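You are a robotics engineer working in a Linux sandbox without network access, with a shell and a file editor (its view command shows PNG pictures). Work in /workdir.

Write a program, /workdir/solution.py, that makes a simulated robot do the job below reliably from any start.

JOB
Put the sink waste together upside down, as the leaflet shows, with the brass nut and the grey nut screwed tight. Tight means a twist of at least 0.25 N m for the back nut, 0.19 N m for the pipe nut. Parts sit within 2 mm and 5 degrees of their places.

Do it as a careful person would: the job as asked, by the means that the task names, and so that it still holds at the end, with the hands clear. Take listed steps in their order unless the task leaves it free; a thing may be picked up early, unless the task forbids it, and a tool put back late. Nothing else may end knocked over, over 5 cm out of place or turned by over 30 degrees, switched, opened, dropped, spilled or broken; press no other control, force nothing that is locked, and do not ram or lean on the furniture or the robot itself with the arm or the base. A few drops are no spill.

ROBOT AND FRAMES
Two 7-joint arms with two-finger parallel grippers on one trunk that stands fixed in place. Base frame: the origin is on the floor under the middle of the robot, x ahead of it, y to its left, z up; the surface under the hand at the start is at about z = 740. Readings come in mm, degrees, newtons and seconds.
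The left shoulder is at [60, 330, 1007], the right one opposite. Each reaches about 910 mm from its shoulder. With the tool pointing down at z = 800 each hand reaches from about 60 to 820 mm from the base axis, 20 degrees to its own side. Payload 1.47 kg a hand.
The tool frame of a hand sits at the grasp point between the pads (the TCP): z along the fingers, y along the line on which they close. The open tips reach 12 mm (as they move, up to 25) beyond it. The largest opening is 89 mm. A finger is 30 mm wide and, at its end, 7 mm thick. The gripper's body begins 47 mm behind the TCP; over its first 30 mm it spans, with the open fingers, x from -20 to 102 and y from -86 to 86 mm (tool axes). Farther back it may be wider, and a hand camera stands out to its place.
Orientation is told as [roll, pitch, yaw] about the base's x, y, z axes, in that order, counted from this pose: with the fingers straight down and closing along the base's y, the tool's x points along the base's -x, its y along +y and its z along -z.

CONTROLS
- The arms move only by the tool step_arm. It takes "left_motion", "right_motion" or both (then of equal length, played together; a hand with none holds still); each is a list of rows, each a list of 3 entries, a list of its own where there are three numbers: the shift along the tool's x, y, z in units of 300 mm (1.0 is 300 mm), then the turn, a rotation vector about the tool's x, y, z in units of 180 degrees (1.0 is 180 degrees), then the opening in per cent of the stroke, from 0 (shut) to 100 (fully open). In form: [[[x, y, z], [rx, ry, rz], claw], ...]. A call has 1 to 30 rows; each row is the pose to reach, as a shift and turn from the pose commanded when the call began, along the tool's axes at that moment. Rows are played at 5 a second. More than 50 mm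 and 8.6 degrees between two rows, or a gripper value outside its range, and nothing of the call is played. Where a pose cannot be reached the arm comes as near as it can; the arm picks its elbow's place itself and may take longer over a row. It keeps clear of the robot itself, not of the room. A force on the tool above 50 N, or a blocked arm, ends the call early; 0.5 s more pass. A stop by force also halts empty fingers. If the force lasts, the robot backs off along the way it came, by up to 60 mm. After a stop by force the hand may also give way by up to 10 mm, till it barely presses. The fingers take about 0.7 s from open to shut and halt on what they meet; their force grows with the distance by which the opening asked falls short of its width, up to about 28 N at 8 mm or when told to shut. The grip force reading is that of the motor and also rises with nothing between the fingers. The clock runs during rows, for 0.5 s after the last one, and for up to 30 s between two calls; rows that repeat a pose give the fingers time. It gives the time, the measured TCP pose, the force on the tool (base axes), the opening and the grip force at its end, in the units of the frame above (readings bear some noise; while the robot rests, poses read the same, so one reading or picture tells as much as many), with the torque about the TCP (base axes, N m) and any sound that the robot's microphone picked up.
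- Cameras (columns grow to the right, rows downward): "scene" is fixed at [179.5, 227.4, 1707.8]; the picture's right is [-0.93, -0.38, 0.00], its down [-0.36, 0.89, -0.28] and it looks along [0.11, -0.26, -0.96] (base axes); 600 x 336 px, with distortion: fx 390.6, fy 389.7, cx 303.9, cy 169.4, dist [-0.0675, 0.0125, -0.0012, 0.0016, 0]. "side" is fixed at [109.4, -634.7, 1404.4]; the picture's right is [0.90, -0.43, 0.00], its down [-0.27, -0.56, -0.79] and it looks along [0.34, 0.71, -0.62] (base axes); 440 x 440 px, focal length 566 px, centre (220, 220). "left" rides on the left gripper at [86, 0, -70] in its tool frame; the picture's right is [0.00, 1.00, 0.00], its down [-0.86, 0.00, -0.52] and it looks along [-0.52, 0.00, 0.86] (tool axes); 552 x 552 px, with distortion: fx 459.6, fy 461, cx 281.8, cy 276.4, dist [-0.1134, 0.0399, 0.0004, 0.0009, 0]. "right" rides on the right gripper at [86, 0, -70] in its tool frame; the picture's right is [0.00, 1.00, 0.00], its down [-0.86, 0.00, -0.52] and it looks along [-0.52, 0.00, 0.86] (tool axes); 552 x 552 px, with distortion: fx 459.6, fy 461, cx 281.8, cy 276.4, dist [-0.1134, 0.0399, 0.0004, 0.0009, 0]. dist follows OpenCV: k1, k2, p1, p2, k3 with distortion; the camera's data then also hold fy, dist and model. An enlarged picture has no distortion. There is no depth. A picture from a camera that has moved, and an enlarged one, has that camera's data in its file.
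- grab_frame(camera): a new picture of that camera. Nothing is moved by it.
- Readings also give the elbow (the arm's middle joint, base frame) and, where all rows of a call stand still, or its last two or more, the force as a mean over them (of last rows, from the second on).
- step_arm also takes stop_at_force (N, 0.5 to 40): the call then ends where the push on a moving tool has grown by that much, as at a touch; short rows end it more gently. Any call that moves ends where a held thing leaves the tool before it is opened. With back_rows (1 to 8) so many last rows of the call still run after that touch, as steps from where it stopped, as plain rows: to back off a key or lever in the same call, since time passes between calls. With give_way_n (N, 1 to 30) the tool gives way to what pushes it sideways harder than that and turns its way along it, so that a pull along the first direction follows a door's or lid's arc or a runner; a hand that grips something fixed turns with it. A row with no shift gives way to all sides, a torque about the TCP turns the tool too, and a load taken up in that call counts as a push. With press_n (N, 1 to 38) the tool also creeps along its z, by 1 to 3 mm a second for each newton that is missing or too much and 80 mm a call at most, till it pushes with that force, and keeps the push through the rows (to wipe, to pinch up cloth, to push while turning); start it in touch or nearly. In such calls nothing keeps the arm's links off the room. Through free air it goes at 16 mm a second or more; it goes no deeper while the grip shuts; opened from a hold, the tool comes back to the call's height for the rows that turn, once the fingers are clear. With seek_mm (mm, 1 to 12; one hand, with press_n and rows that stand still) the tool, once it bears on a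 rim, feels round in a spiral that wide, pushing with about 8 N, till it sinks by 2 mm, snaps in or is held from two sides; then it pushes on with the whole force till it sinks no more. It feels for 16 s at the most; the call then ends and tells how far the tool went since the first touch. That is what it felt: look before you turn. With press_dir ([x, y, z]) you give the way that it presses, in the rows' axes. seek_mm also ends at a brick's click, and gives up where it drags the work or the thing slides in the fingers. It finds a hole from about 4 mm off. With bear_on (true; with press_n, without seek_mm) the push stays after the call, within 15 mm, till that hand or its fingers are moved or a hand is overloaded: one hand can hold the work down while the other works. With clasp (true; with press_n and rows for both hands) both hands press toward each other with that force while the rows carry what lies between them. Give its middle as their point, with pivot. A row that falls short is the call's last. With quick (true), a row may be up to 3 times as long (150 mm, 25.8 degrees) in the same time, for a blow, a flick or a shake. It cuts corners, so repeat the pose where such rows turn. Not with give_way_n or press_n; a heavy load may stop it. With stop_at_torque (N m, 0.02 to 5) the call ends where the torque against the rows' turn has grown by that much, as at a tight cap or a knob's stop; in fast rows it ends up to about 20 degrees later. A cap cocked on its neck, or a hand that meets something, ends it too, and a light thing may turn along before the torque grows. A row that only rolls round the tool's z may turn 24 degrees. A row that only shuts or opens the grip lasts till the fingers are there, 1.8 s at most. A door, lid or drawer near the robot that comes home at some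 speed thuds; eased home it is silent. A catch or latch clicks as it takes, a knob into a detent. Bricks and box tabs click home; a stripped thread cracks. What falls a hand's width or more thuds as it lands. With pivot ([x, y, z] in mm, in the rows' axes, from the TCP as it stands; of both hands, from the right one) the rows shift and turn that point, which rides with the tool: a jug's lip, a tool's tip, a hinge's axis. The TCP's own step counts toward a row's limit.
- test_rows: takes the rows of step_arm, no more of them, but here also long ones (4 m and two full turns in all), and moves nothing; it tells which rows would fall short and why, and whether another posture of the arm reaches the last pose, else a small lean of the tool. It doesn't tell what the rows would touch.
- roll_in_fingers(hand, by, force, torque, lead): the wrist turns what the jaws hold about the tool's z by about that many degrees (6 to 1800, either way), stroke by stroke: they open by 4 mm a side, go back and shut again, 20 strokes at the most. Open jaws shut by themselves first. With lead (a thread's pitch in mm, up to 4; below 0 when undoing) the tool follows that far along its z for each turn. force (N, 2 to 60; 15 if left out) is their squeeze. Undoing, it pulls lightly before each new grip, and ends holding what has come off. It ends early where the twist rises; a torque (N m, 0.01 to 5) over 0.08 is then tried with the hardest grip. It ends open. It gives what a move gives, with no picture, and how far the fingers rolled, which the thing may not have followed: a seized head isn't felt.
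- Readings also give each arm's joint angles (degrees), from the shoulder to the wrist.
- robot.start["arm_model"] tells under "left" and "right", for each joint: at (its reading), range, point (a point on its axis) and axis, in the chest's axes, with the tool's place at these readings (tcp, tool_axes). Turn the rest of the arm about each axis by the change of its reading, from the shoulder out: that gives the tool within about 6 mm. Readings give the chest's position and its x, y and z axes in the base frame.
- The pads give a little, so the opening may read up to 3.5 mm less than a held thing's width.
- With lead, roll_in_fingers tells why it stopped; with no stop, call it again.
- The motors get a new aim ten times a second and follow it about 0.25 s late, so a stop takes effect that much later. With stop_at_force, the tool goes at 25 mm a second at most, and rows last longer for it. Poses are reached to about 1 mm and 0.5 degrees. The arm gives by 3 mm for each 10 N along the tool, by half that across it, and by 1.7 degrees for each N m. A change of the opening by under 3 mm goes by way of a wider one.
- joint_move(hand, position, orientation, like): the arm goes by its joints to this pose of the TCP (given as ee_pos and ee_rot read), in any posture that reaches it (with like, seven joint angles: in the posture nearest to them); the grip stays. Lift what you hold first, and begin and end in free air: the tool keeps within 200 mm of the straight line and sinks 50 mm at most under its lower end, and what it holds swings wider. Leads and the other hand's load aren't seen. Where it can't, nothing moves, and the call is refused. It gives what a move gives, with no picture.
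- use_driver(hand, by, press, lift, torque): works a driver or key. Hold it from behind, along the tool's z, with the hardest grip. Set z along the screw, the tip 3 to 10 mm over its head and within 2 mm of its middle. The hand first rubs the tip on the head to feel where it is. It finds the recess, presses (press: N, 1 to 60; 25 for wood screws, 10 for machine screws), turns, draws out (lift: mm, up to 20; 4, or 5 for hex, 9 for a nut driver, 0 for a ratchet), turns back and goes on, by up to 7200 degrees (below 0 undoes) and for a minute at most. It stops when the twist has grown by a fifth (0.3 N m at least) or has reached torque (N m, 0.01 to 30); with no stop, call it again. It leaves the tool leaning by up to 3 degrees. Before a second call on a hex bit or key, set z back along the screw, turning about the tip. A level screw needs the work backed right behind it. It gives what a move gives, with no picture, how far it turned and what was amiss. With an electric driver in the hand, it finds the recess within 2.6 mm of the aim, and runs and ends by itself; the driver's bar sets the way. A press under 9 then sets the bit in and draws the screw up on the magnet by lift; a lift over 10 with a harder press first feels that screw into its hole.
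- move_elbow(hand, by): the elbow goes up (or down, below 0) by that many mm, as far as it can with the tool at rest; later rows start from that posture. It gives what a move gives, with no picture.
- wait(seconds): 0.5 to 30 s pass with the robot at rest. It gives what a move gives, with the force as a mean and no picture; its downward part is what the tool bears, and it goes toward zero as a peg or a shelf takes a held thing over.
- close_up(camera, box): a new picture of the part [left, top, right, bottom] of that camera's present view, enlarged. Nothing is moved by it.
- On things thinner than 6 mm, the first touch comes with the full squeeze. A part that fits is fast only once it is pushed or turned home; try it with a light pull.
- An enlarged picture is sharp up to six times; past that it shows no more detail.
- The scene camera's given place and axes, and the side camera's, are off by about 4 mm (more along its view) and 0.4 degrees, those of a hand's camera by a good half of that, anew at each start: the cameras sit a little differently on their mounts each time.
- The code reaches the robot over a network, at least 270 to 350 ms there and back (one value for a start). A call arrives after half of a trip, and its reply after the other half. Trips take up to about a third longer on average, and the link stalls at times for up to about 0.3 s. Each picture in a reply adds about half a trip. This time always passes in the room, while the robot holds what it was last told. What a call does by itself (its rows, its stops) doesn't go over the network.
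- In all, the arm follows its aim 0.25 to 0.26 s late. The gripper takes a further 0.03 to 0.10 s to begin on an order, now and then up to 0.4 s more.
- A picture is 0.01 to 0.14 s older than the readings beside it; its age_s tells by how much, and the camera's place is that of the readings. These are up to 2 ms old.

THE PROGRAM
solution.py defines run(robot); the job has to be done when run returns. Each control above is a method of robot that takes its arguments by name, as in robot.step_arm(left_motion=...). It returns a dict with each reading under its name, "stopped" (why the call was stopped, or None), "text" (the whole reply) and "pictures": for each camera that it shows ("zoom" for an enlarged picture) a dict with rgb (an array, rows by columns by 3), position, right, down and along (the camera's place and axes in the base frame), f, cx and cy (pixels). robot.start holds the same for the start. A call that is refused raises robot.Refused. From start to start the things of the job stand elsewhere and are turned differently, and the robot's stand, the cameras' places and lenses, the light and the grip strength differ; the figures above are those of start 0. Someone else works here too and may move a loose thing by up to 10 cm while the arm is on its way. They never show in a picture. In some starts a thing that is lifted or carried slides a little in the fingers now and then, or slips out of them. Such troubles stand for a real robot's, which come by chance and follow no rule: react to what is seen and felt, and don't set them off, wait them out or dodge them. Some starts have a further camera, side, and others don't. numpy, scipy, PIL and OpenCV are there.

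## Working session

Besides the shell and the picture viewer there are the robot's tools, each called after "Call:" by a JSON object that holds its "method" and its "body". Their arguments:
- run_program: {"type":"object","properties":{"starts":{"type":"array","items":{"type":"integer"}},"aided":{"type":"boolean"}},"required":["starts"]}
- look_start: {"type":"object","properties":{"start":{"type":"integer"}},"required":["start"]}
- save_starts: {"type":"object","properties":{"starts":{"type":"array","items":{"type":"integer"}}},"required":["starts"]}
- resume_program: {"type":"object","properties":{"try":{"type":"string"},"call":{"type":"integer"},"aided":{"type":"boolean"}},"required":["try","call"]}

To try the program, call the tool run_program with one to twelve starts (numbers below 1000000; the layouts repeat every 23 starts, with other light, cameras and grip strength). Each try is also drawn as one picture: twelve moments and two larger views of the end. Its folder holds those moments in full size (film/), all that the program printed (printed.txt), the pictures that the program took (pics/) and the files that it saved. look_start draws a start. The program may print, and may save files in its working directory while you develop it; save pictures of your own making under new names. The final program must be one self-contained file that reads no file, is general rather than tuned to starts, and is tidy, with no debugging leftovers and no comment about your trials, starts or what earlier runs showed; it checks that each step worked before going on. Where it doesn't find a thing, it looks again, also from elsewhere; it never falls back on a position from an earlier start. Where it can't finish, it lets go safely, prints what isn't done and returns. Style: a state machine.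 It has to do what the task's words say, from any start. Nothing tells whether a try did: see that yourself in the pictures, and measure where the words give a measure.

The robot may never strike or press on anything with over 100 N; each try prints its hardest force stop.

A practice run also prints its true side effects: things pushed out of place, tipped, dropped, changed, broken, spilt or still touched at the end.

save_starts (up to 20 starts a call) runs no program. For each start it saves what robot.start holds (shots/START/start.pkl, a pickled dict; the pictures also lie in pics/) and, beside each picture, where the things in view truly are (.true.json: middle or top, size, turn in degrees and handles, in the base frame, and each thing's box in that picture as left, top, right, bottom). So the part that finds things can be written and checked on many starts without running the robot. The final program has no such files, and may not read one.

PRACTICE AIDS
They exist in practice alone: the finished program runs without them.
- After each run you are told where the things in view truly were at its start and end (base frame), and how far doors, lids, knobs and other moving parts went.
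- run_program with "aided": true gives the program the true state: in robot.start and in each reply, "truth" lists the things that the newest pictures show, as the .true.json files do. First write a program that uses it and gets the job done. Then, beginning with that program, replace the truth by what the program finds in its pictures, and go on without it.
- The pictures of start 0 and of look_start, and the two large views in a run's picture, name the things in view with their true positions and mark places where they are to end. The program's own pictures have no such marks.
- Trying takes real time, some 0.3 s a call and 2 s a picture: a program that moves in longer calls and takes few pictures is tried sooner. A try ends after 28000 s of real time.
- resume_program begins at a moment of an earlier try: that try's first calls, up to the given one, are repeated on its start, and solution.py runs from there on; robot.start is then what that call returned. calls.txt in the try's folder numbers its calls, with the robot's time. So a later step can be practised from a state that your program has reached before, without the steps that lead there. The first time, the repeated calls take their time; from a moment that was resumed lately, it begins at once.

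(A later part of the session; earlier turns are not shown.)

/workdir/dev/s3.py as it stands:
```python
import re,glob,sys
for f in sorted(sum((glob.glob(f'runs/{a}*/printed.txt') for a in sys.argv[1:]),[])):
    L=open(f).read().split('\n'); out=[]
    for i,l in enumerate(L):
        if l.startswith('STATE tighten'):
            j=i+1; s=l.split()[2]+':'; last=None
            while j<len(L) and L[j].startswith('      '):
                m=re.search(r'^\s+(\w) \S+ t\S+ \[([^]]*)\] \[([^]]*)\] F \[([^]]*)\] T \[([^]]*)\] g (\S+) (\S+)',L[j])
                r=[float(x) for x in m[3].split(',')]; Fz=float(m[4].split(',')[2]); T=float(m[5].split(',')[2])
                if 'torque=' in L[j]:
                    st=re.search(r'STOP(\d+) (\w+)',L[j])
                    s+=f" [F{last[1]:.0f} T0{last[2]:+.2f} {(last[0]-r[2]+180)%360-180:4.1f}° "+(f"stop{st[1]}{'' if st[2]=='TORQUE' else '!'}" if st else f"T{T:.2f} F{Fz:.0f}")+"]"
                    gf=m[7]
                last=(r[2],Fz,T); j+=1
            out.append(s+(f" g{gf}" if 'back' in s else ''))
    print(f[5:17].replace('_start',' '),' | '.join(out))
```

```bash
cd /workdir && cat dev/dbg.py; echo ------; cat dev/exp_shift.py; ls -lt dev | head -30
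```

```text
# ---- debug layer
import time as _time, pickle as _pickle
np.set_printoptions(precision=1,suppress=True,linewidth=220)
_call=Link.call
_D={'n':0,'truth':{},'views':0,'depth':0}
CAP=1700
class _Cap(BaseException): pass
def _brief(s):
    import re
    s=re.sub(r'stopped in row (\d+) \(\w+ hand\): ',r'STOP\1 ',s); s=re.sub('; the commanded pose.*','',s)
    return s.replace('the torque grew by the amount asked','TORQUE').replace('the force on the tool changed by as much as was asked','TOUCH')
def call(self,control,**kw):
    if self.readings['t']>CAP: raise _Cap()
    try: st=_call(self,control,**kw)
    except Trouble:
        print('REFUSED',control,{k:np.round(v) if k!='hand' else v for k,v in kw.items() if 'motion' not in k}); raise
    r=self.readings
    h=kw.get('hand') or ('left' if 'left_motion' in kw else 'right' if 'right_motion' in kw else None)
    if h is None: return st
    n=len(kw.get(h+'_motion',[]))
    print(f"      {h[0]} {control[:5]}{n} t{r['t']}",r[h+'_ee_pos'],r[h+'_ee_rot'],'F',r.get(h+'_mean force',r[h+'_contact_force']),'T',r[h+'_wrist_torque'],'g',r[h+'_finger_gap'],r[h+'_grasp_force'],'q',[int(q) for q in r[h+'_joint angles']],_brief(r['stopped'] or ''),[l for l in r['text'].split('\n') if not l.startswith(('left_','right_','chest','t:','stopped')) and 'joints allow' not in l and 'stops so far' not in l] or '',' '.join(f'{k[-6:]}={v:.2f}' for k,v in kw.items() if k in ('press_n','seek_mm','stop_at_torque','stop_at_force')),flush=True)
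    return st
Link.call=call
_look=Arm.look
def look(self,*a,**k):
    v=_look(self,*a,**k); _D['views']+=1; v.number=_D['views']
    try: _pickle.dump(dict(rgb=cv2.imencode('.png',v.rgb)[1],camera=tuple(v.camera),hand=tuple(v.hand),fingers=v.fingers,focal=v.focal,centre=v.centre,distortion=v.distortion,truth=dict(_D['truth'])),open(f'v{v.number:03d}.pkl','wb'))
    except Exception as e: print('no save',e)
    return v
Arm.look=look
def _wrapfit(name):
    f=globals()[name]
    def g(view,part,*a,**k):
        _D['depth']+=1; s=f(view,part,*a,**k); _D['depth']-=1
        if _D['depth']==0 and k.get('rounds')!=1:
            t=_D['truth'].get(part.name); m=part.middle(s.pose) if s.pose else None
            print(f"    SEE v{getattr(view,'number',0)} {part.name} {s.score:.2f}",m,s.pose and 'tilt %.1f'%angle_between(s.pose.z,UP),('err %s tilt %s'%(m-t['centre'],t.get('tilt'))) if t and s.pose else '',flush=True)
            try: _pickle.dump((part.name,s.pose and tuple(s.pose),[(p.name,tuple(q)) for p,q in (a[1] if len(a)>1 else [])],[tuple(q) for q in (a[0] if isinstance(a[0],list) else [a[0]])]),open(f"v{view.number:03d}.fit",'ab'))
            except Exception as e: pass
        return s
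    globals()[name]=g
_wrapfit('refine'); _wrapfit('best_of')
def _wrapstate(name):
    f=getattr(Job,name)
    def g(self,*a,**k):
        print(f"STATE {name} {self.part and self.part.name} t{self.link.readings['t']} cpu{_time.process_time():.0f}",flush=True); return f(self,*a,**k)
    setattr(Job,name,g)
for _n in 'clear_view find_waste calibrate find_leaflet survey find_part approach grasp align insert check set_down find_stack reach_nut screw tighten check_nut shake_down shift_stack make_room check_top finish recover give_up turn_over'.split():
    if hasattr(Job,_n): _wrapstate(_n)
_sm=solve_mount
def solve_mount(s):
    r=_sm(s); print('    MOUNT',len(s),r[0].p,rotvec(r[0].R)*10,r[1],'miss %.2f'%r[2]); return r
class _Spy:
    def __init__(self,robot): self.r=robot
    def __getattr__(self,n):
        f=getattr(self.r,n)
        if n not in ('grab_frame','close_up'): return f
        def g(**k):
            r=f(**k); _D['truth']={t['name']:t for t in r.get('truth',[])}; return r
        return g
def _setup(job): pass
#EXP
def run(robot):
    job=Job(_Spy(robot)); _setup(job)
    try: job.run()
    except _Cap: print('TIME CAP')
    print(' '*2500); print('END t',job.link.readings['t'],'stack',len(job.room.stack),'tight',len(job.tight))

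------
CAP=1900
def _setup(job):
    rng=np.random.default_rng(int(abs(job.link.readings['left_ee_pos'][0]*1000+job.link.readings['right_ee_pos'][1]*77)))
    _D['shift']=[PARTS[1+i] for i in rng.permutation(8)[:5]]; _D['lay']=True
    print('EXP shifts before',[p.name for p in _D['shift']])
_approach=Job.approach
def _ap(self):
    if self.part in _D['shift']:
        _D['shift'].remove(self.part); print('EXP SHIFT',self.part.name); return self.shift_stack
    return _approach(self)
Job.approach=_ap
_align=Job.align
def _al(self):
    if self.part is PIPE and _D['lay']:
        _D['lay']=False; print('EXP LAY pitch %.0f'%angle_between(self.grip.z,-UP)); return self.set_down
    return _align(self)
Job.align=_al
total 632
-rw-r--r-- 1 agent agent    715 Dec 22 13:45 exp_shift.py
-rw-r--r-- 1 agent agent   1092 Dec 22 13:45 s5.py
-rw-r--r-- 1 agent agent    777 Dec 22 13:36 p10.py
-rw-r--r-- 1 agent agent  14889 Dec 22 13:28 mock.py
-rw-r--r-- 1 agent agent    441 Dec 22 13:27 p9.py
-rw-r--r-- 1 agent agent   3962 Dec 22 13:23 dbg.py
-rw-r--r-- 1 agent agent   1134 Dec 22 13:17 p8.py
-rw-r--r-- 1 agent agent    702 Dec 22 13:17 p7.py
-rw-r--r-- 1 agent agent   1926 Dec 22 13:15 p6.py
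-rw-r--r-- 1 agent agent    820 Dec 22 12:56 s4.py
-rw-r--r-- 1 agent agent   1022 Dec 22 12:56 s3.py
-rw-r--r-- 1 agent agent    558 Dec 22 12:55 ov2.sh
-rw-r--r-- 1 agent agent    589 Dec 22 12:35 s2.py
-rw-r--r-- 1 agent agent    654 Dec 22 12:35 s1.py
-rw-r--r-- 1 agent agent   2014 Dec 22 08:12 exp_drop.py
-rw-r--r-- 1 agent agent    158 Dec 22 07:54 brief.sh
-rw-r--r-- 1 agent agent    232 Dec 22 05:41 ed.py
-rw-r--r-- 1 agent agent    483 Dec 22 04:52 exp.py
-rw-r--r-- 1 agent agent   1677 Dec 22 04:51 t10.py
-rw-r--r-- 1 agent agent    859 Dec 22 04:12 t9.py
-rw-r--r-- 1 agent agent   1665 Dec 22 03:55 k3.py
-rw-r--r-- 1 agent agent   1515 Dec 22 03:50 k2.py
-rw-r--r-- 1 agent agent    903 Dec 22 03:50 push.py
-rw-r--r-- 1 agent agent   1762 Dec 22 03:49 stiff2.py
-rw-r--r-- 1 agent agent   1492 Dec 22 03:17 k1.py
-rw-r--r-- 1 agent agent   1970 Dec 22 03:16 stiff.py
-rw-r--r-- 1 agent agent   1102 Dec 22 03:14 nuts.py
-rw-r--r-- 1 agent agent   2445 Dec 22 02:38 mock0.log
-rw-r--r-- 1 agent agent    887 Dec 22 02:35 slide.py
```

```bash
cd /workdir && python dev/s3.py 036 | cut -c1-200; awk '/STATE reach_nut pipe/,/STATE check_nut pipe/' runs/036_start143/printed.txt | cut -c1-170 | tail -26
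```

```text
036 140 back: [F35 T0+0.00 29.4° T0.25 F36] [F39 T0-0.01  4.4° stop3] g28.0 | pipe: [F36 T0+0.08 14.9° stop7] [F35 T0+0.12  0.6° stop2]
036 141 back: [F35 T0-0.25 29.1° T0.29 F39] [F36 T0+0.02  4.2° stop3] g27.6 | pipe: [F34 T0+0.19 28.9° T0.43 F38] [F35 T0+0.04  1.1° stop2]
036 142 back: [F38 T0-0.03  7.7° stop4] [F36 T0+0.00  0.8° stop3] g27.6 | pipe: [F35 T0+0.00 14.6° stop8] [F37 T0+0.07  0.1° stop2]
036 143 back: [F39 T0+0.04 24.6° stop10] [F37 T0-0.05  0.3° stop2] g21.4 | pipe: [F33 T0+0.07 29.9° T0.17 F30] [F34 T0+0.08  1.0° stop2]
036 144 back: [F36 T0+0.01 29.0° T0.41 F34] [F35 T0-0.05  0.0° stop2] g27.7 | pipe: [F35 T0+0.07 17.2° stop8] [F34 T0+0.06  0.8° stop2]
036 145 back: [F38 T0+0.16 11.1° stop6] [F36 T0+0.02  0.4° stop2] g21.0 | pipe: [F34 T0+0.05 14.5° stop8] [F35 T0+0.11  0.8° stop2]
036 146 back: [F36 T0+0.01 29.1° T0.46 F38] [F35 T0+0.14  0.0° stop2] g28.0 | pipe: [F34 T0+0.10 18.9° stop8] [F36 T0+0.13  0.4° stop2]
036 147 back: [F36 T0-0.15 28.9° T0.36 F33] [F36 T0-0.09  4.2° stop3] g28.0 | pipe: [F35 T0-0.22 12.6° stop7] [F35 T0-0.06  0.2° stop2]
036 148 back: [F38 T0+0.00  6.0° stop3] [F37 T0+0.14 13.9° T0.34 F36] g28.4 | back: [F35 T0+0.15 29.6° T0.22 F37] [F38 T0+0.10  0.5° stop2] g27.0 | pipe: [F37 T0+0.09  7.0° stop5] [F34 T0+0.14  0.5° s
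036 149 back: [F38 T0-0.01 17.6° stop9!] [F35 T0-0.02  0.6° stop2] g28.0 | pipe: [F36 T0+0.01 13.5° stop7] [F36 T0-0.14  0.3° stop2]
036 150 back: [F39 T0+0.02  5.5° stop3] [F38 T0-0.08  7.6° stop4] g28.0
036 151 back: [F37 T0+0.00  9.3° stop5] [F38 T0-0.06  0.6° stop2] g23.7 | pipe: [F35 T0-0.04 15.4° stop8] [F35 T0+0.04  0.4° stop2]
      r step_14 t811.4 [379.7, 6.0, 810.9] [-0.3, 43.1, -10.3] F [0.6, 1.6, 16.7] T [0.0, 0.07, 0.02] g 52.5 21.4 q [25, 35, 9, 98, 23, 80, -146]   
      r step_11 t814.5 [368.6, -3.3, 810.1] [0.1, 43.3, -99.8] F [1.9, 0.6, 7.8] T [0.28, 0.01, 0.0] g 52.5 21.6 q [24, 6, 16, 145, 106, 24, -138]   torque=0.10
      r step_14 t818.5 [379.6, 5.3, 812.2] [-0.3, 43.1, -10.0] F [-0.7, 2.6, 16.1] T [-0.01, 0.08, -0.04] g 52.5 21.7 q [24, 35, 10, 98, 22, 80, -146]   
      r step_11 t821.7 [368.5, -3.0, 811.2] [0.2, 43.4, -99.9] F [1.2, -0.2, 11.6] T [0.15, -0.1, 0.0] g 52.5 21.8 q [25, 6, 16, 145, 106, 24, -139]   torque=0.10
      r step_14 t825.9 [380.0, 4.8, 809.9] [-0.2, 43.0, -10.1] F [2.5, 0.0, 12.3] T [0.02, 0.03, 0.0] g 52.5 21.8 q [24, 35, 10, 98, 22, 79, -146]   
      r step_11 t829.0 [368.9, -3.5, 809.3] [0.0, 43.3, -99.7] F [0.5, -0.5, 11.5] T [0.14, -0.12, 0.11] g 52.5 22.2 q [23, 6, 17, 144, 105, 24, -139]   torque=0.10
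      r step_14 t833.3 [379.2, 5.1, 810.1] [-0.1, 43.2, -10.2] F [-1.2, 0.9, 16.8] T [0.04, 0.08, -0.05] g 52.7 22.1 q [23, 35, 11, 98, 22, 79, -146]   
      r step_11 t834.5 [378.7, 5.0, 809.9] [0.0, 43.3, -11.5] F [-0.9, 1.3, -0.3] T [-0.05, -0.13, 0.05] g 52.7 21.8 q [22, 35, 12, 99, 23, 78, -145] STOP2 TORQUE  torque
      r step_9 t837.8 [380.5, 5.2, 811.0] [-0.1, 43.2, -9.9] F [1.9, 2.1, 13.0] T [0.0, 0.0, -0.03] g 52.7 22.4 q [22, 36, 12, 98, 21, 80, -146]   
      r step_11 t838.9 [379.3, 5.3, 810.6] [-0.1, 43.4, -10.1] F [-0.2, 0.8, 2.0] T [0.09, 0.12, -0.04] g 52.7 20.8 q [22, 36, 12, 98, 21, 79, -145] STOP2 TORQUE  torque=
      r step_9 t842.2 [380.9, 5.2, 811.9] [0.0, 43.1, -10.0] F [1.2, 0.7, 16.5] T [-0.01, 0.07, -0.04] g 52.7 21.8 q [22, 35, 12, 98, 21, 79, -145]   
STATE tighten pipe nut t842.2 cpu149
      r step_8 t845.8 [376.5, 3.8, 846.2] [0.0, 42.9, -10.1] F [-0.02, -0.09, 0.22] T [-0.02, -0.01, 0.03] g 37.2 0.0 q [21, 31, 13, 99, 21, 82, -144]   
      r step_3 t847.2 [375.1, 6.2, 846.5] [0.0, 42.9, -10.1] F [0.11, 0.09, 0.15] T [0.01, 0.04, 0.05] g 37.2 0.2 q [21, 31, 13, 99, 22, 82, -144]   
      r step_3 t848.7 [373.8, 6.8, 841.4] [0.0, 42.9, -10.1] F [0.0, 0.2, 0.5] T [-0.02, -0.03, 0.01] g 37.2 0.1 q [21, 31, 13, 99, 22, 81, -144]   
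      r step_7 t850.6 [374.4, 6.6, 839.3] [0.0, 42.9, -10.1] F [-0.7, -0.4, -0.1] T [0.02, -0.02, 0.01] g 37.2 0.1 q [21, 32, 13, 99, 21, 81, -144] STOP5 TOUCH  _force=5.
      r step_6 t852.7 [374.4, 5.8, 838.9] [-0.4, 42.6, -9.9] F [1.7, 2.12, 33.38] T [-0.19, -0.37, 0.07] g 37.2 0.0 q [21, 32, 13, 99, 21, 81, -144]   
      r step_11 t857.3 [376.9, 1.3, 837.7] [-0.6, 42.4, -39.8] F [4.8, 2.2, 29.5] T [-0.24, 0.09, 0.17] g 37.8 1.4 q [17, 21, 13, 118, 38, 64, -134]   torque=0.38
      r step_3 t858.8 [373.5, 3.2, 838.8] [-0.4, 43.1, -39.4] F [1.0, -0.6, 2.5] T [0.0, 0.09, -0.03] g 37.2 0.4 q [17, 21, 13, 118, 39, 65, -135]   
      r step_6 t861.0 [375.7, 1.8, 837.3] [-0.7, 42.7, -39.6] F [5.43, 3.32, 34.25] T [-0.15, 0.13, 0.08] g 37.7 0.9 q [17, 21, 13, 118, 38, 65, -134]   
      r step_6 t862.4 [375.6, 2.0, 837.5] [-0.6, 42.9, -40.6] F [-0.9, -1.0, 2.2] T [0.03, 0.04, 0.01] g 37.1 0.5 q [16, 20, 13, 118, 39, 64, -134] STOP2 TORQUE  torque=0
      r step_2 t863.7 [374.4, 3.2, 838.3] [0.1, 42.8, -40.2] F [0.7, -0.5, 2.2] T [-0.02, 0.05, 0.02] g 37.1 0.0 q [16, 20, 13, 119, 39, 63, -135]   
      r step_4 t865.8 [375.1, 3.7, 840.0] [0.0, 42.8, -40.3] F [0.7, -0.4, 0.4] T [0.02, 0.02, 0.02] g 68.9 0.0 q [16, 20, 13, 119, 39, 64, -134]   
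STATE check pipe nut t865.8 cpu150
      r step_14 t869.9 [340.5, 23.7, 931.6] [0.1, 0.0, -30.0] F [-0.31, -0.11, -0.18] T [-0.01, -0.02, 0.01] g 88.8 0.0 q [28, -1, 23, 124, 0, 56, -98]   
STATE check_nut pipe nut t869.9 cpu150
```

```bash
cd /workdir && cat dev/explib.py; echo -----; cat dev/exp.py; echo -----; cat dev/e8.py; echo ----; cat dev/nuts.py; head -5 runs/036_start143/calls.txt | cut -c1-200; awk '$0 ~ /8[0-9][0-9]\./' runs/036_start143/calls.txt | cut -c1-120 | head -40
```

```text
import numpy as np, cv2, pickle
from scipy.spatial.transform import Rotation as Rot
from PIL import Image
R0=np.diag([-1.,1.,-1.])
def rpy2R(r): return Rot.from_euler('xyz',r,degrees=True).as_matrix()@R0
def R2rpy(R): return Rot.from_matrix(R@R0).as_euler('xyz',degrees=True)
class Arm:
    def __init__(s,rb,hand,world):
        s.rb=rb;s.h=hand;s.w=world;s.claw=100;s.sync()
    def sync(s): s.cp=s.p;s.cR=s.R
    @property
    def p(s): return np.array(s.w['r'][s.h+'_ee_pos'],float)
    @property
    def R(s): return rpy2R(s.w['r'][s.h+'_ee_rot'])
    def go(s,p=None,R=None,claw=None,step=45,astep=8,hold=0,**kw):
        p0,Ra=s.cp,s.cR
        p=p0 if p is None else np.array(p,float); R=Ra if R is None else R
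        if claw is not None: s.claw=claw
        d=Ra.T@(p-p0); rv=Rot.from_matrix(Ra.T@R).as_rotvec(degrees=True)
        n=int(max(1,np.ceil(np.linalg.norm(d)/step),np.ceil(np.linalg.norm(rv)/astep)))
        if n+hold>30:
            s.go(p0+(p-p0)/2,Ra@Rot.from_rotvec(rv/2,degrees=True).as_matrix(),claw,step,astep,**kw)
            return s.go(p,R,claw,step,astep,hold,**kw)
        rows=[[list(d*k/n/300),list(rv*k/n/180),s.claw] for k in range(1,n+1)]
        rows+= [rows[-1]]*hold
        r=s.call('step_arm',**{s.h+'_motion':rows},**kw)
        s.cp,s.cR=p,R
        if r['stopped']: s.sync()
        print('     err',(s.p-s.cp).round(1),Rot.from_matrix(s.R@s.cR.T).as_rotvec(degrees=True).round(1))
        return r
    def call(s,name,**kw):
        r=getattr(s.rb,name)(**kw); s.w['r']=r
        h=s.h
        print(name,{k:v for k,v in kw.items() if 'motion' not in k},'t',r['t'],r[h+'_ee_pos'],r[h+'_ee_rot'],'F',r[h+'_contact_force'],'T',r[h+'_wrist_torque'],'gap',r[h+'_finger_gap'],r[h+'_grasp_force'],'stopped',r['stopped'],list(r.get('pictures',{})))
        return r
def save(pic,name):
    Image.fromarray(pic['rgb']).save(name+'.png')
    pickle.dump(pic,open(name+'.pkl','wb'))
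def proj(pic,P):
    P=np.atleast_2d(P)-pic['position']
    x=P@pic['right'];y=P@pic['down'];z=P@pic['along']
    x=x/z;y=y/z
    if 'dist' in pic:
        k1,k2,p1,p2,k3=pic['dist'];r2=x*x+y*y;f=1+k1*r2+k2*r2*r2+k3*r2**3
        x,y=x*f+2*p1*x*y+p2*(r2+2*x*x),y*f+p1*(r2+2*y*y)+2*p2*x*y
    return np.c_[pic['f']*x+pic['cx'],pic.get('fy',pic['f'])*y+pic['cy']]
CAM=np.array([86.,0,-70]); CAL=np.array([-0.518,0,0.855])
def zoom_at(robot,cam,pic,P,half):
    u,v=proj(pic,P)[0]
    z=(np.array(P)-pic['position'])@pic['along']
    h=half*pic['f']/z
    b=[int(max(0,u-h)),int(max(0,v-h)),int(min(551,u+h)),int(min(551,v+h))]
    return robot.close_up(camera=cam,box=b)['pictures']['zoom']
def aim(P,rpy,dist):
    R=rpy2R(rpy)
    return np.array(P)-R@(CAM+CAL*dist),R
def tip(gap): return -30+np.sqrt(55**2-(gap/2-8)**2)
def truth(robot,names=None,cam='scene'):
    r=robot.grab_frame(camera=cam)
    T={t['name']:t for t in r['truth']}
    for n in names or []:
        if n in T: print('   TRUE',n,T[n]['centre'],T[n].get('yaw'),T[n].get('tilt'),T[n].get('foot_top_z'))
    return T,r['pictures'][cam]
def fine(a,p,R,**kw):
    a.go(p,R,hold=3,**kw)
    return a.go(p,R,hold=2)
-----
def _rel(job,tag):
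    job.link.robot.grab_frame(camera=job.arm.side); T=_D['truth']; n=T.get(job.part.name); w=T.get('sink waste')
    print('    REL',tag,job.part.name,n and (n['yaw'],n['centre']),w and w['yaw'],T.get('tail pipe',{}).get('yaw'),'rel',n and w and wrap(w['yaw']-n['yaw']),flush=True)
_twist=Job.twist
def _tw(self,angle,factor):
    if factor>1.4: _rel(self,'start')
    r=_twist(self,angle,factor); _rel(self,f'factor {factor} reached {r}'); return r
Job.twist=_tw
-----
ALL=['sink waste','collar seal','tail pipe','pipe nut','trap nut','cone seal']
def place(robot,a,part,yaw,foot,top,low):
    T=truth(robot,[part.name],('scene','side')); t=T[part.name]
    g=2*part.grip_radius; off=part.grip_height+tip_reach(g); R=tool_axes(yaw)
    G=Pose(np.r_[t['centre'][:2],t['foot_top_z'][0]+off],R)
    a.opening=g+16; a.move(Pose(np.r_[a.pose.p[:2],980],a.pose.R))
    a.jump(Pose(np.r_[G.p[:2],980],R)); a.move(G.shifted(UP*25)); a.settle(G.shifted(UP*25)); a.move(G,step=10); a.settle(G)
    a.open(0)
    W=np.array(truth(robot,[],(a.side,'scene'))['sink waste']['centre'],float)
    A=Pose(np.r_[W[:2],top+8+off],R)
    a.move(Pose(np.r_[G.p[:2],max(A.p[2],G.p[2]+110)],R),Pose(np.r_[A.p[:2],max(A.p[2],G.p[2]+110)],R),A); a.settle(A)
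    T=truth(robot,[part.name,'sink waste','tail pipe'],(a.side,))
    A=a.pose.shifted(flat(np.array(T['sink waste' if part is PIPE else 'tail pipe']['centre'])-T[part.name]['centre'])); a.settle(A)
    z=top+8
    while z>low:
        z=max(low,z-(4 if z>top-26 else 15))
        if a.move(Pose(np.r_[A.p[:2],z+off],R),step=2,stop_at_force=8): break
    truth(robot,[part.name,'tail pipe'],(a.side,))
    a.open(g+14); truth(robot,[part.name,'tail pipe'],(a.side,))
    a.move(Pose(np.r_[A.p[:2],960],R)); truth(robot,ALL,(a.side,))
def run(robot):
    link=Link(robot); robot.start['arm_model']=MODEL; robot.start['pictures']={s:robot.grab_frame(camera=s)['pictures'][s] for s in ('left','right')}
    link.call('wait',seconds=.5)
    a=Arm(link,'right')
    N=['pipe nut','sink waste']
    T=truth(robot,N,('right',)); c=np.array(T['pipe nut']['centre'],float)
    def grip(yaw,c):
        R=tool_axes(yaw,43); return Pose(c+UP*3-R@[0,0,12],R)
    a.opening=67; a.move(grip(-40,c)); a.settle()
    for newtons,sweep in ((15,15),(25,15),(36,15),(36,15),(36,-8),(36,30)):
        a.open(0); a.bear(newtons); truth(robot,N,('right',))
        for k in range(abs(sweep)//3):
            a.follow([a.aim.turned(-UP*t*np.sign(sweep),c) for t in (1,2,3)])
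            T=truth(robot,[],('right',))
            print('CURVE',newtons,'tool %.1f'%azimuth(-a.pose.R[:,0]),'twist %.2f'%a.twist(c),'Fz',a.force[2],'waste',T['sink waste']['yaw'],'rel',wrap(T['sink waste']['yaw']-T['pipe nut']['yaw']))
        a.bear(0); a.open(67)
        T=truth(robot,N,('right',)); print('CURVE released rel',wrap(T['sink waste']['yaw']-T['pipe nut']['yaw']))
        a.move(grip(-40,c)); a.settle()
    a.move(a.aim.shifted(UP*170)); a.jump(Pose(np.array([380,-100,980.]),tool_axes(-90)))
    place(robot,a,TRAP_NUT,-90,809,891,810)
    place(robot,a,CONE,180,812,891,827)
    for k in range(3): link.call('wait',seconds=3); truth(robot,['cone seal'],('right',))
    Image.fromarray(a.look(c+UP*30,70).rgb).save('done.png')
----
import sys,re,glob
for f in sorted(glob.glob(f'runs/{sys.argv[1]}_start*/printed.txt')):
    print('==',f); st=''; out=[]; prev=None
    for l in open(f):
        if l.startswith('STATE'):
            st=l.split()[1]
            if st in('reach_nut',): out.append('\n  '+' '.join(l.split()[2:5]))
            continue
        m=re.match(r'\s+(\w) step_(\d+) t([\d.]+) (\[.*?\]) (\[.*?\]) F (\[.*?\]) T (\[.*?\]) g (\S+) (\S+)',l)
        if m:
            p,r,F,T=[eval(m.group(i)) for i in (4,5,6,7)]
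            if 'torque=0.10' in l:
                out.append(('S' if 'TORQUE' in l else 's')+(f'{(prev[1][2]-r[2]+30)%360-30:.0f}' if 'TORQUE' in l else ''))
            elif 'ress_n' in l and 'torque=' in l:
                out.append(f"[{'STOP' if 'TORQUE' in l else 'run'} {(prev[1][2]-r[2]+30)%360-30:.0f}deg T0 {prev[3][2]} T{T[2]} d({p[0]-prev[0][0]:.0f},{p[1]-prev[0][1]:.0f})]")
            prev=p,r,F,T
        if 'REL' in l: out.append('rel'+l.split()[-1])
        if 'Setback' in l: out.append('\n   !!'+l.strip())
    print(' '.join(out)[:int(sys.argv[2]) if len(sys.argv)>2 else 1500])
1 3.3 s joint_move
2 5.7 s joint_move
3 6.0 s grab_frame
4 7.3 s close_up
5 11.2 s step_arm
302 800.1 s step_arm
303 804.2 s step_arm
304 807.2 s step_arm
305 811.4 s step_arm
306 814.5 s step_arm
307 818.5 s step_arm
308 821.7 s step_arm
309 825.9 s step_arm
310 829.0 s step_arm
311 833.3 s step_arm
312 834.5 s step_arm
313 837.8 s step_arm
314 838.9 s step_arm
315 842.2 s step_arm
316 845.8 s step_arm
317 847.2 s step_arm
318 848.7 s step_arm
319 850.6 s step_arm
320 852.7 s step_arm
321 857.3 s step_arm
322 858.8 s step_arm
323 861.0 s step_arm
324 862.4 s step_arm
325 863.7 s step_arm
326 865.8 s step_arm
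327 869.9 s step_arm
328 870.2 s close_up
329 879.9 s step_arm
330 885.1 s step_arm
331 886.5 s step_arm
332 886.9 s close_up
333 888.9 s grab_frame
334 890.3 s close_up
335 896.1 s close_up
```

```bash
cd /workdir && grep -l CURVE runs/*/printed.txt; for f in $(grep -l CURVE runs/*/printed.txt); do echo "== $f"; grep CURVE $f | cut -c1-100 | head -60; done; grep -h "REL" runs/02[89]*/printed.txt runs/03[01]*/printed.txt | cut -c1-140 | head -30
```

```text
runs/014_start0/printed.txt
runs/024_start0/printed.txt
== runs/014_start0/printed.txt
CURVE 1 tool -1.1 Tz 0.14 F [1.0, -0.6, -0.2] nut -174.0 waste -168.0 rel 6.0 
CURVE 1 tool -2.0 Tz 0.15 F [-0.5, -0.8, 1.4] nut -174.0 waste -168.0 rel 6.0 
CURVE 1 tool -2.8 Tz 0.19 F [-0.3, 0.1, 0.6] nut -174.0 waste -168.0 rel 6.0 
CURVE -1 tool -2.4 Tz -0.04 F [-0.9, 1.2, -0.2] nut -174.0 waste -168.0 rel 6.0 
CURVE -1 tool -1.8 Tz -0.31 F [-0.5, 0.9, 1.1] nut -173.0 waste -167.0 rel 6.0 
CURVE -1 tool -1.4 Tz -0.49 F [0.0, 1.4, 1.7] nut -173.0 waste -167.0 rel 6.0 
CURVE -1 tool 0.0 Tz -0.53 F [-0.8, 1.2, 0.0] nut -171.0 waste -167.0 rel 4.0 
CURVE -1 tool 0.9 Tz -0.43 F [-1.2, 0.8, 0.0] nut -171.0 waste -167.0 rel 4.0 
CURVE -1 tool 1.9 Tz -0.41 F [-1.2, 0.9, 0.7] nut -170.0 waste -167.0 rel 3.0 
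CURVE -1 tool 3.4 Tz -0.36 F [-0.8, 0.9, 0.5] nut -168.0 waste -167.0 rel 1.0 
CURVE -1 tool 4.4 Tz -0.27 F [-0.4, 0.9, 0.8] nut -167.0 waste -167.0 rel 0.0 
CURVE -1 tool 5.1 Tz -0.24 F [0.1, 0.6, 0.4] nut -166.0 waste -167.0 rel -1.0 
CURVE -1 tool 6.4 Tz -0.18 F [-1.1, -0.6, 0.1] nut -165.0 waste -167.0 rel -2.0 
CURVE -1 tool 7.5 Tz -0.14 F [-0.7, -0.8, 0.7] nut -164.0 waste -168.0 rel -4.0 
CURVE -1 tool 8.6 Tz -0.12 F [-0.4, -0.2, 0.7] nut -163.0 waste -168.0 rel -5.0 
CURVE -1 tool 9.5 Tz -0.06 F [0.2, -1.5, -0.4] nut -162.0 waste -168.0 rel -6.0 
CURVE -1 tool 10.6 Tz -0.09 F [-0.8, -1.0, 0.4] nut -161.0 waste -168.0 rel -7.0 
CURVE -3 tool 13.8 Tz -0.05 F [1.0, -0.6, 0.3] nut -158.0 waste -168.0 rel -10.0 
CURVE -3 tool 16.8 Tz -0.01 F [-1.3, -0.5, 0.3] nut -155.0 waste -168.0 rel -13.0 
CURVE -3 tool 19.7 Tz 0.0 F [0.0, 0.1, 0.5] nut -152.0 waste -168.0 rel -16.0 
CURVE -3 tool 22.7 Tz -0.03 F [0.0, -0.4, -0.1] nut -149.0 waste -168.0 rel -19.0 
CURVE 3 tool 19.8 Tz 0.06 F [-1.0, 0.7, 0.0] nut -152.0 waste -168.0 rel -16.0 
CURVE 3 tool 16.9 Tz 0.08 F [-1.1, -0.5, 0.0] nut -154.0 waste -168.0 rel -14.0 
CURVE 3 tool 13.9 Tz 0.03 F [0.4, -0.7, -0.6] nut -157.0 waste -168.0 rel -11.0 
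CURVE 3 tool 10.8 Tz 0.03 F [0.5, 0.1, 0.7] nut -160.0 waste -168.0 rel -8.0 
CURVE 1 tool 10.1 Tz 0.08 F [-2.0, 0.0, -0.1] nut -161.0 waste -168.0 rel -7.0 
CURVE 1 tool 9.2 Tz 0.12 F [-1.4, -1.2, 0.0] nut -162.0 waste -168.0 rel -6.0 
CURVE 1 tool 8.1 Tz 0.13 F [-0.9, 0.6, -0.2] nut -163.0 waste -168.0 rel -5.0 
CURVE 1 tool 7.0 Tz 0.12 F [-0.1, -0.6, 0.4] nut -164.0 waste -168.0 rel -4.0 
CURVE 1 tool 6.1 Tz 0.16 F [-0.9, 0.7, -0.5] nut -165.0 waste -168.0 rel -3.0 
CURVE 1 tool 5.0 Tz 0.12 F [0.5, -0.5, 0.6] nut -165.0 waste -168.0 rel -3.0 
CURVE 1 tool 4.0 Tz 0.18 F [-0.9, -0.9, -0.4] nut -166.0 waste -168.0 rel -2.0 
CURVE 1 tool 3.2 Tz 0.18 F [-0.3, -0.4, -0.6] nut -167.0 waste -168.0 rel -1.0 
CURVE 1 tool 2.5 Tz 0.26 F [-0.4, 0.2, -0.1] nut -167.0 waste -168.0 rel -1.0 
CURVE 1 tool 1.5 Tz 0.35 F [-0.3, -0.2, -0.3] nut -168.0 waste -168.0 rel 0.0 
CURVE 1 tool 0.6 Tz 0.37 F [-0.6, 0.6, -0.8] nut -169.0 waste -169.0 rel 0.0 
CURVE 1 tool -0.3 Tz 0.31 F [0.3, 0.2, -0.7] nut -170.0 waste -169.0 rel 1.0 
CURVE 1 tool -1.2 Tz 0.42 F [-0.6, 0.7, 0.0] nut -171.0 waste -169.0 rel 2.0 
CURVE 1 tool -2.2 Tz 0.48 F [0.2, 0.5, 0.6] nut -172.0 waste -169.0 rel 3.0 
CURVE 1 tool -3.2 Tz 0.46 F [-0.1, -0.6, 0.6] nut -173.0 waste -169.0 rel 4.0 
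CURVE 1 tool -4.1 Tz 0.53 F [0.4, 0.4, -0.3] nut -173.0 waste -169.0 rel 4.0 
CURVE 1 tool -5.3 Tz 0.6 F [-0.6, -0.1, 0.1] nut -174.0 waste -170.0 rel 4.0 
CURVE 1 tool -5.9 Tz 0.6 F [-0.6, -0.1, -0.3] nut -175.0 waste -170.0 rel 5.0 
CURVE 1 tool -6.9 Tz 0.63 F [-1.2, 0.2, 0.4] nut -176.0 waste -170.0 rel 6.0 
CURVE 1 tool -7.8 Tz 0.71 F [0.0, -0.4, -0.8] nut -176.0 waste -170.0 rel 6.0 
CURVE 1 tool -8.7 Tz 0.81 F [0.0, 0.3, 0.3] nut -177.0 waste -170.0 rel 7.0 
CURVE 1 tool -9.8 Tz 0.78 F [-0.8, -0.2, -0.5] nut -178.0 waste -171.0 rel 7.0 
CURVE 1 tool -10.8 Tz 0.82 F [-0.3, -1.0, 0.7] nut -179.0 waste -171.0 rel 8.0 
CURVE 1 tool -11.6 Tz 0.77 F [-0.8, -0.6, -0.5] nut -180.0 waste -171.0 rel 9.0 
CURVE 1 tool -12.7 Tz 0.9 F [1.0, -0.6, -0.3] nut 179.0 waste -172.0 rel -351.0 
CURVE 1 tool -13.4 Tz 0.83 F [0.9, -0.3, 0.4] nut 179.0 waste -172.0 rel -351.0 
CURVE 1 tool -14.5 Tz 0.88 F [-0.8, 0.2, 0.2] nut 178.0 waste -172.0 rel -350.0 
CURVE 1 tool -15.4 Tz 0.91 F [-0.2, -0.5, -0.6] nut 177.0 waste -173.0 rel -350.0 
CURVE 1 tool -16.6 Tz 0.88 F [0.9, -0.1, -1.1] nut 176.0 waste -173.0 rel -349.0 
CURVE 1 tool -17.6 Tz 0.87 F [1.2, 0.3, -0.1] nut 175.0 waste -174.0 rel -349.0 
== runs/024_start0/printed.txt
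CURVE 15 tool -42.7 twist 0.17 Fz 12.67 waste 147.0 rel 30.0
CURVE 15 tool -45.4 twist 0.17 Fz 12.56 waste 145.0 rel 31.0
CURVE 15 tool -48.8 twist 0.19 Fz 12.63 waste 143.0 rel 32.0
CURVE 15 tool -51.3 twist 0.17 Fz 12.88 waste 141.0 rel 33.0
CURVE 15 tool -54.8 twist 0.16 Fz 13.32 waste 137.0 rel 32.0
CURVE released rel 33.0
CURVE 25 tool -42.5 twist 0.15 Fz 21.35 waste 137.0 rel 34.0
CURVE 25 tool -45.5 twist 0.20 Fz 19.98 waste 136.0 rel 36.0
CURVE 25 tool -48.0 twist 0.25 Fz 19.29 waste 134.0 rel 36.0
CURVE 25 tool -51.2 twist 0.25 Fz 19.04 waste 132.0 rel 37.0
CURVE 25 tool -54.2 twist 0.16 Fz 16.73 waste 129.0 rel 37.0
CURVE released rel 38.0
CURVE 36 tool -42.1 twist 0.26 Fz 22.52 waste 127.0 rel 38.0
CURVE 36 tool -45.5 twist 0.31 Fz 23.12 waste 124.0 rel 38.0
CURVE 36 tool -48.4 twist 0.28 Fz 22.14 waste 121.0 rel 38.0
CURVE 36 tool -51.4 twist 0.28 Fz 21.18 waste 118.0 rel 38.0
CURVE 36 tool -54.3 twist 0.29 Fz 21.49 waste 115.0 rel 38.0
CURVE released rel 38.0
CURVE 36 tool -42.4 twist 0.35 Fz 26.4 waste 114.0 rel 37.0
CURVE 36 tool -45.0 twist 0.32 Fz 25.92 waste 112.0 rel 38.0
CURVE 36 tool -48.6 twist 0.25 Fz 26.09 waste 109.0 rel 38.0
CURVE 36 tool -51.4 twist 0.29 Fz 24.99 waste 106.0 rel 38.0
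CURVE 36 tool -54.5 twist 0.23 Fz 25.89 waste 103.0 rel 38.0
CURVE released rel 38.0
CURVE 36 tool -37.4 twist -0.29 Fz 24.03 waste 104.0 rel 38.0
CURVE 36 tool -34.8 twist -0.30 Fz 24.43 waste 106.0 rel 38.0
CURVE released rel 38.0
CURVE 36 tool -42.3 twist 0.20 Fz 21.55 waste 104.0 rel 39.0
CURVE 36 tool -45.2 twist 0.26 Fz 21.3 waste 102.0 rel 40.0
CURVE 36 tool -48.0 twist 0.34 Fz 21.65 waste 99.0 rel 39.0
CURVE 36 tool -51.3 twist 0.29 Fz 21.18 waste 96.0 rel 40.0
CURVE 36 tool -54.3 twist 0.26 Fz 21.5 waste 93.0 rel 39.0
CURVE 36 tool -57.3 twist 0.28 Fz 21.1 waste 90.0 rel 39.0
CURVE 36 tool -60.3 twist 0.31 Fz 22.11 waste 87.0 rel 40.0
CURVE 36 tool -63.2 twist 0.29 Fz 21.83 waste 84.0 rel 39.0
CURVE 36 tool -66.3 twist 0.25 Fz 22.16 waste 81.0 rel 39.0
CURVE 36 tool -69.6 twist 0.33 Fz 21.56 waste 78.0 rel 40.0
CURVE released rel 39.0
```

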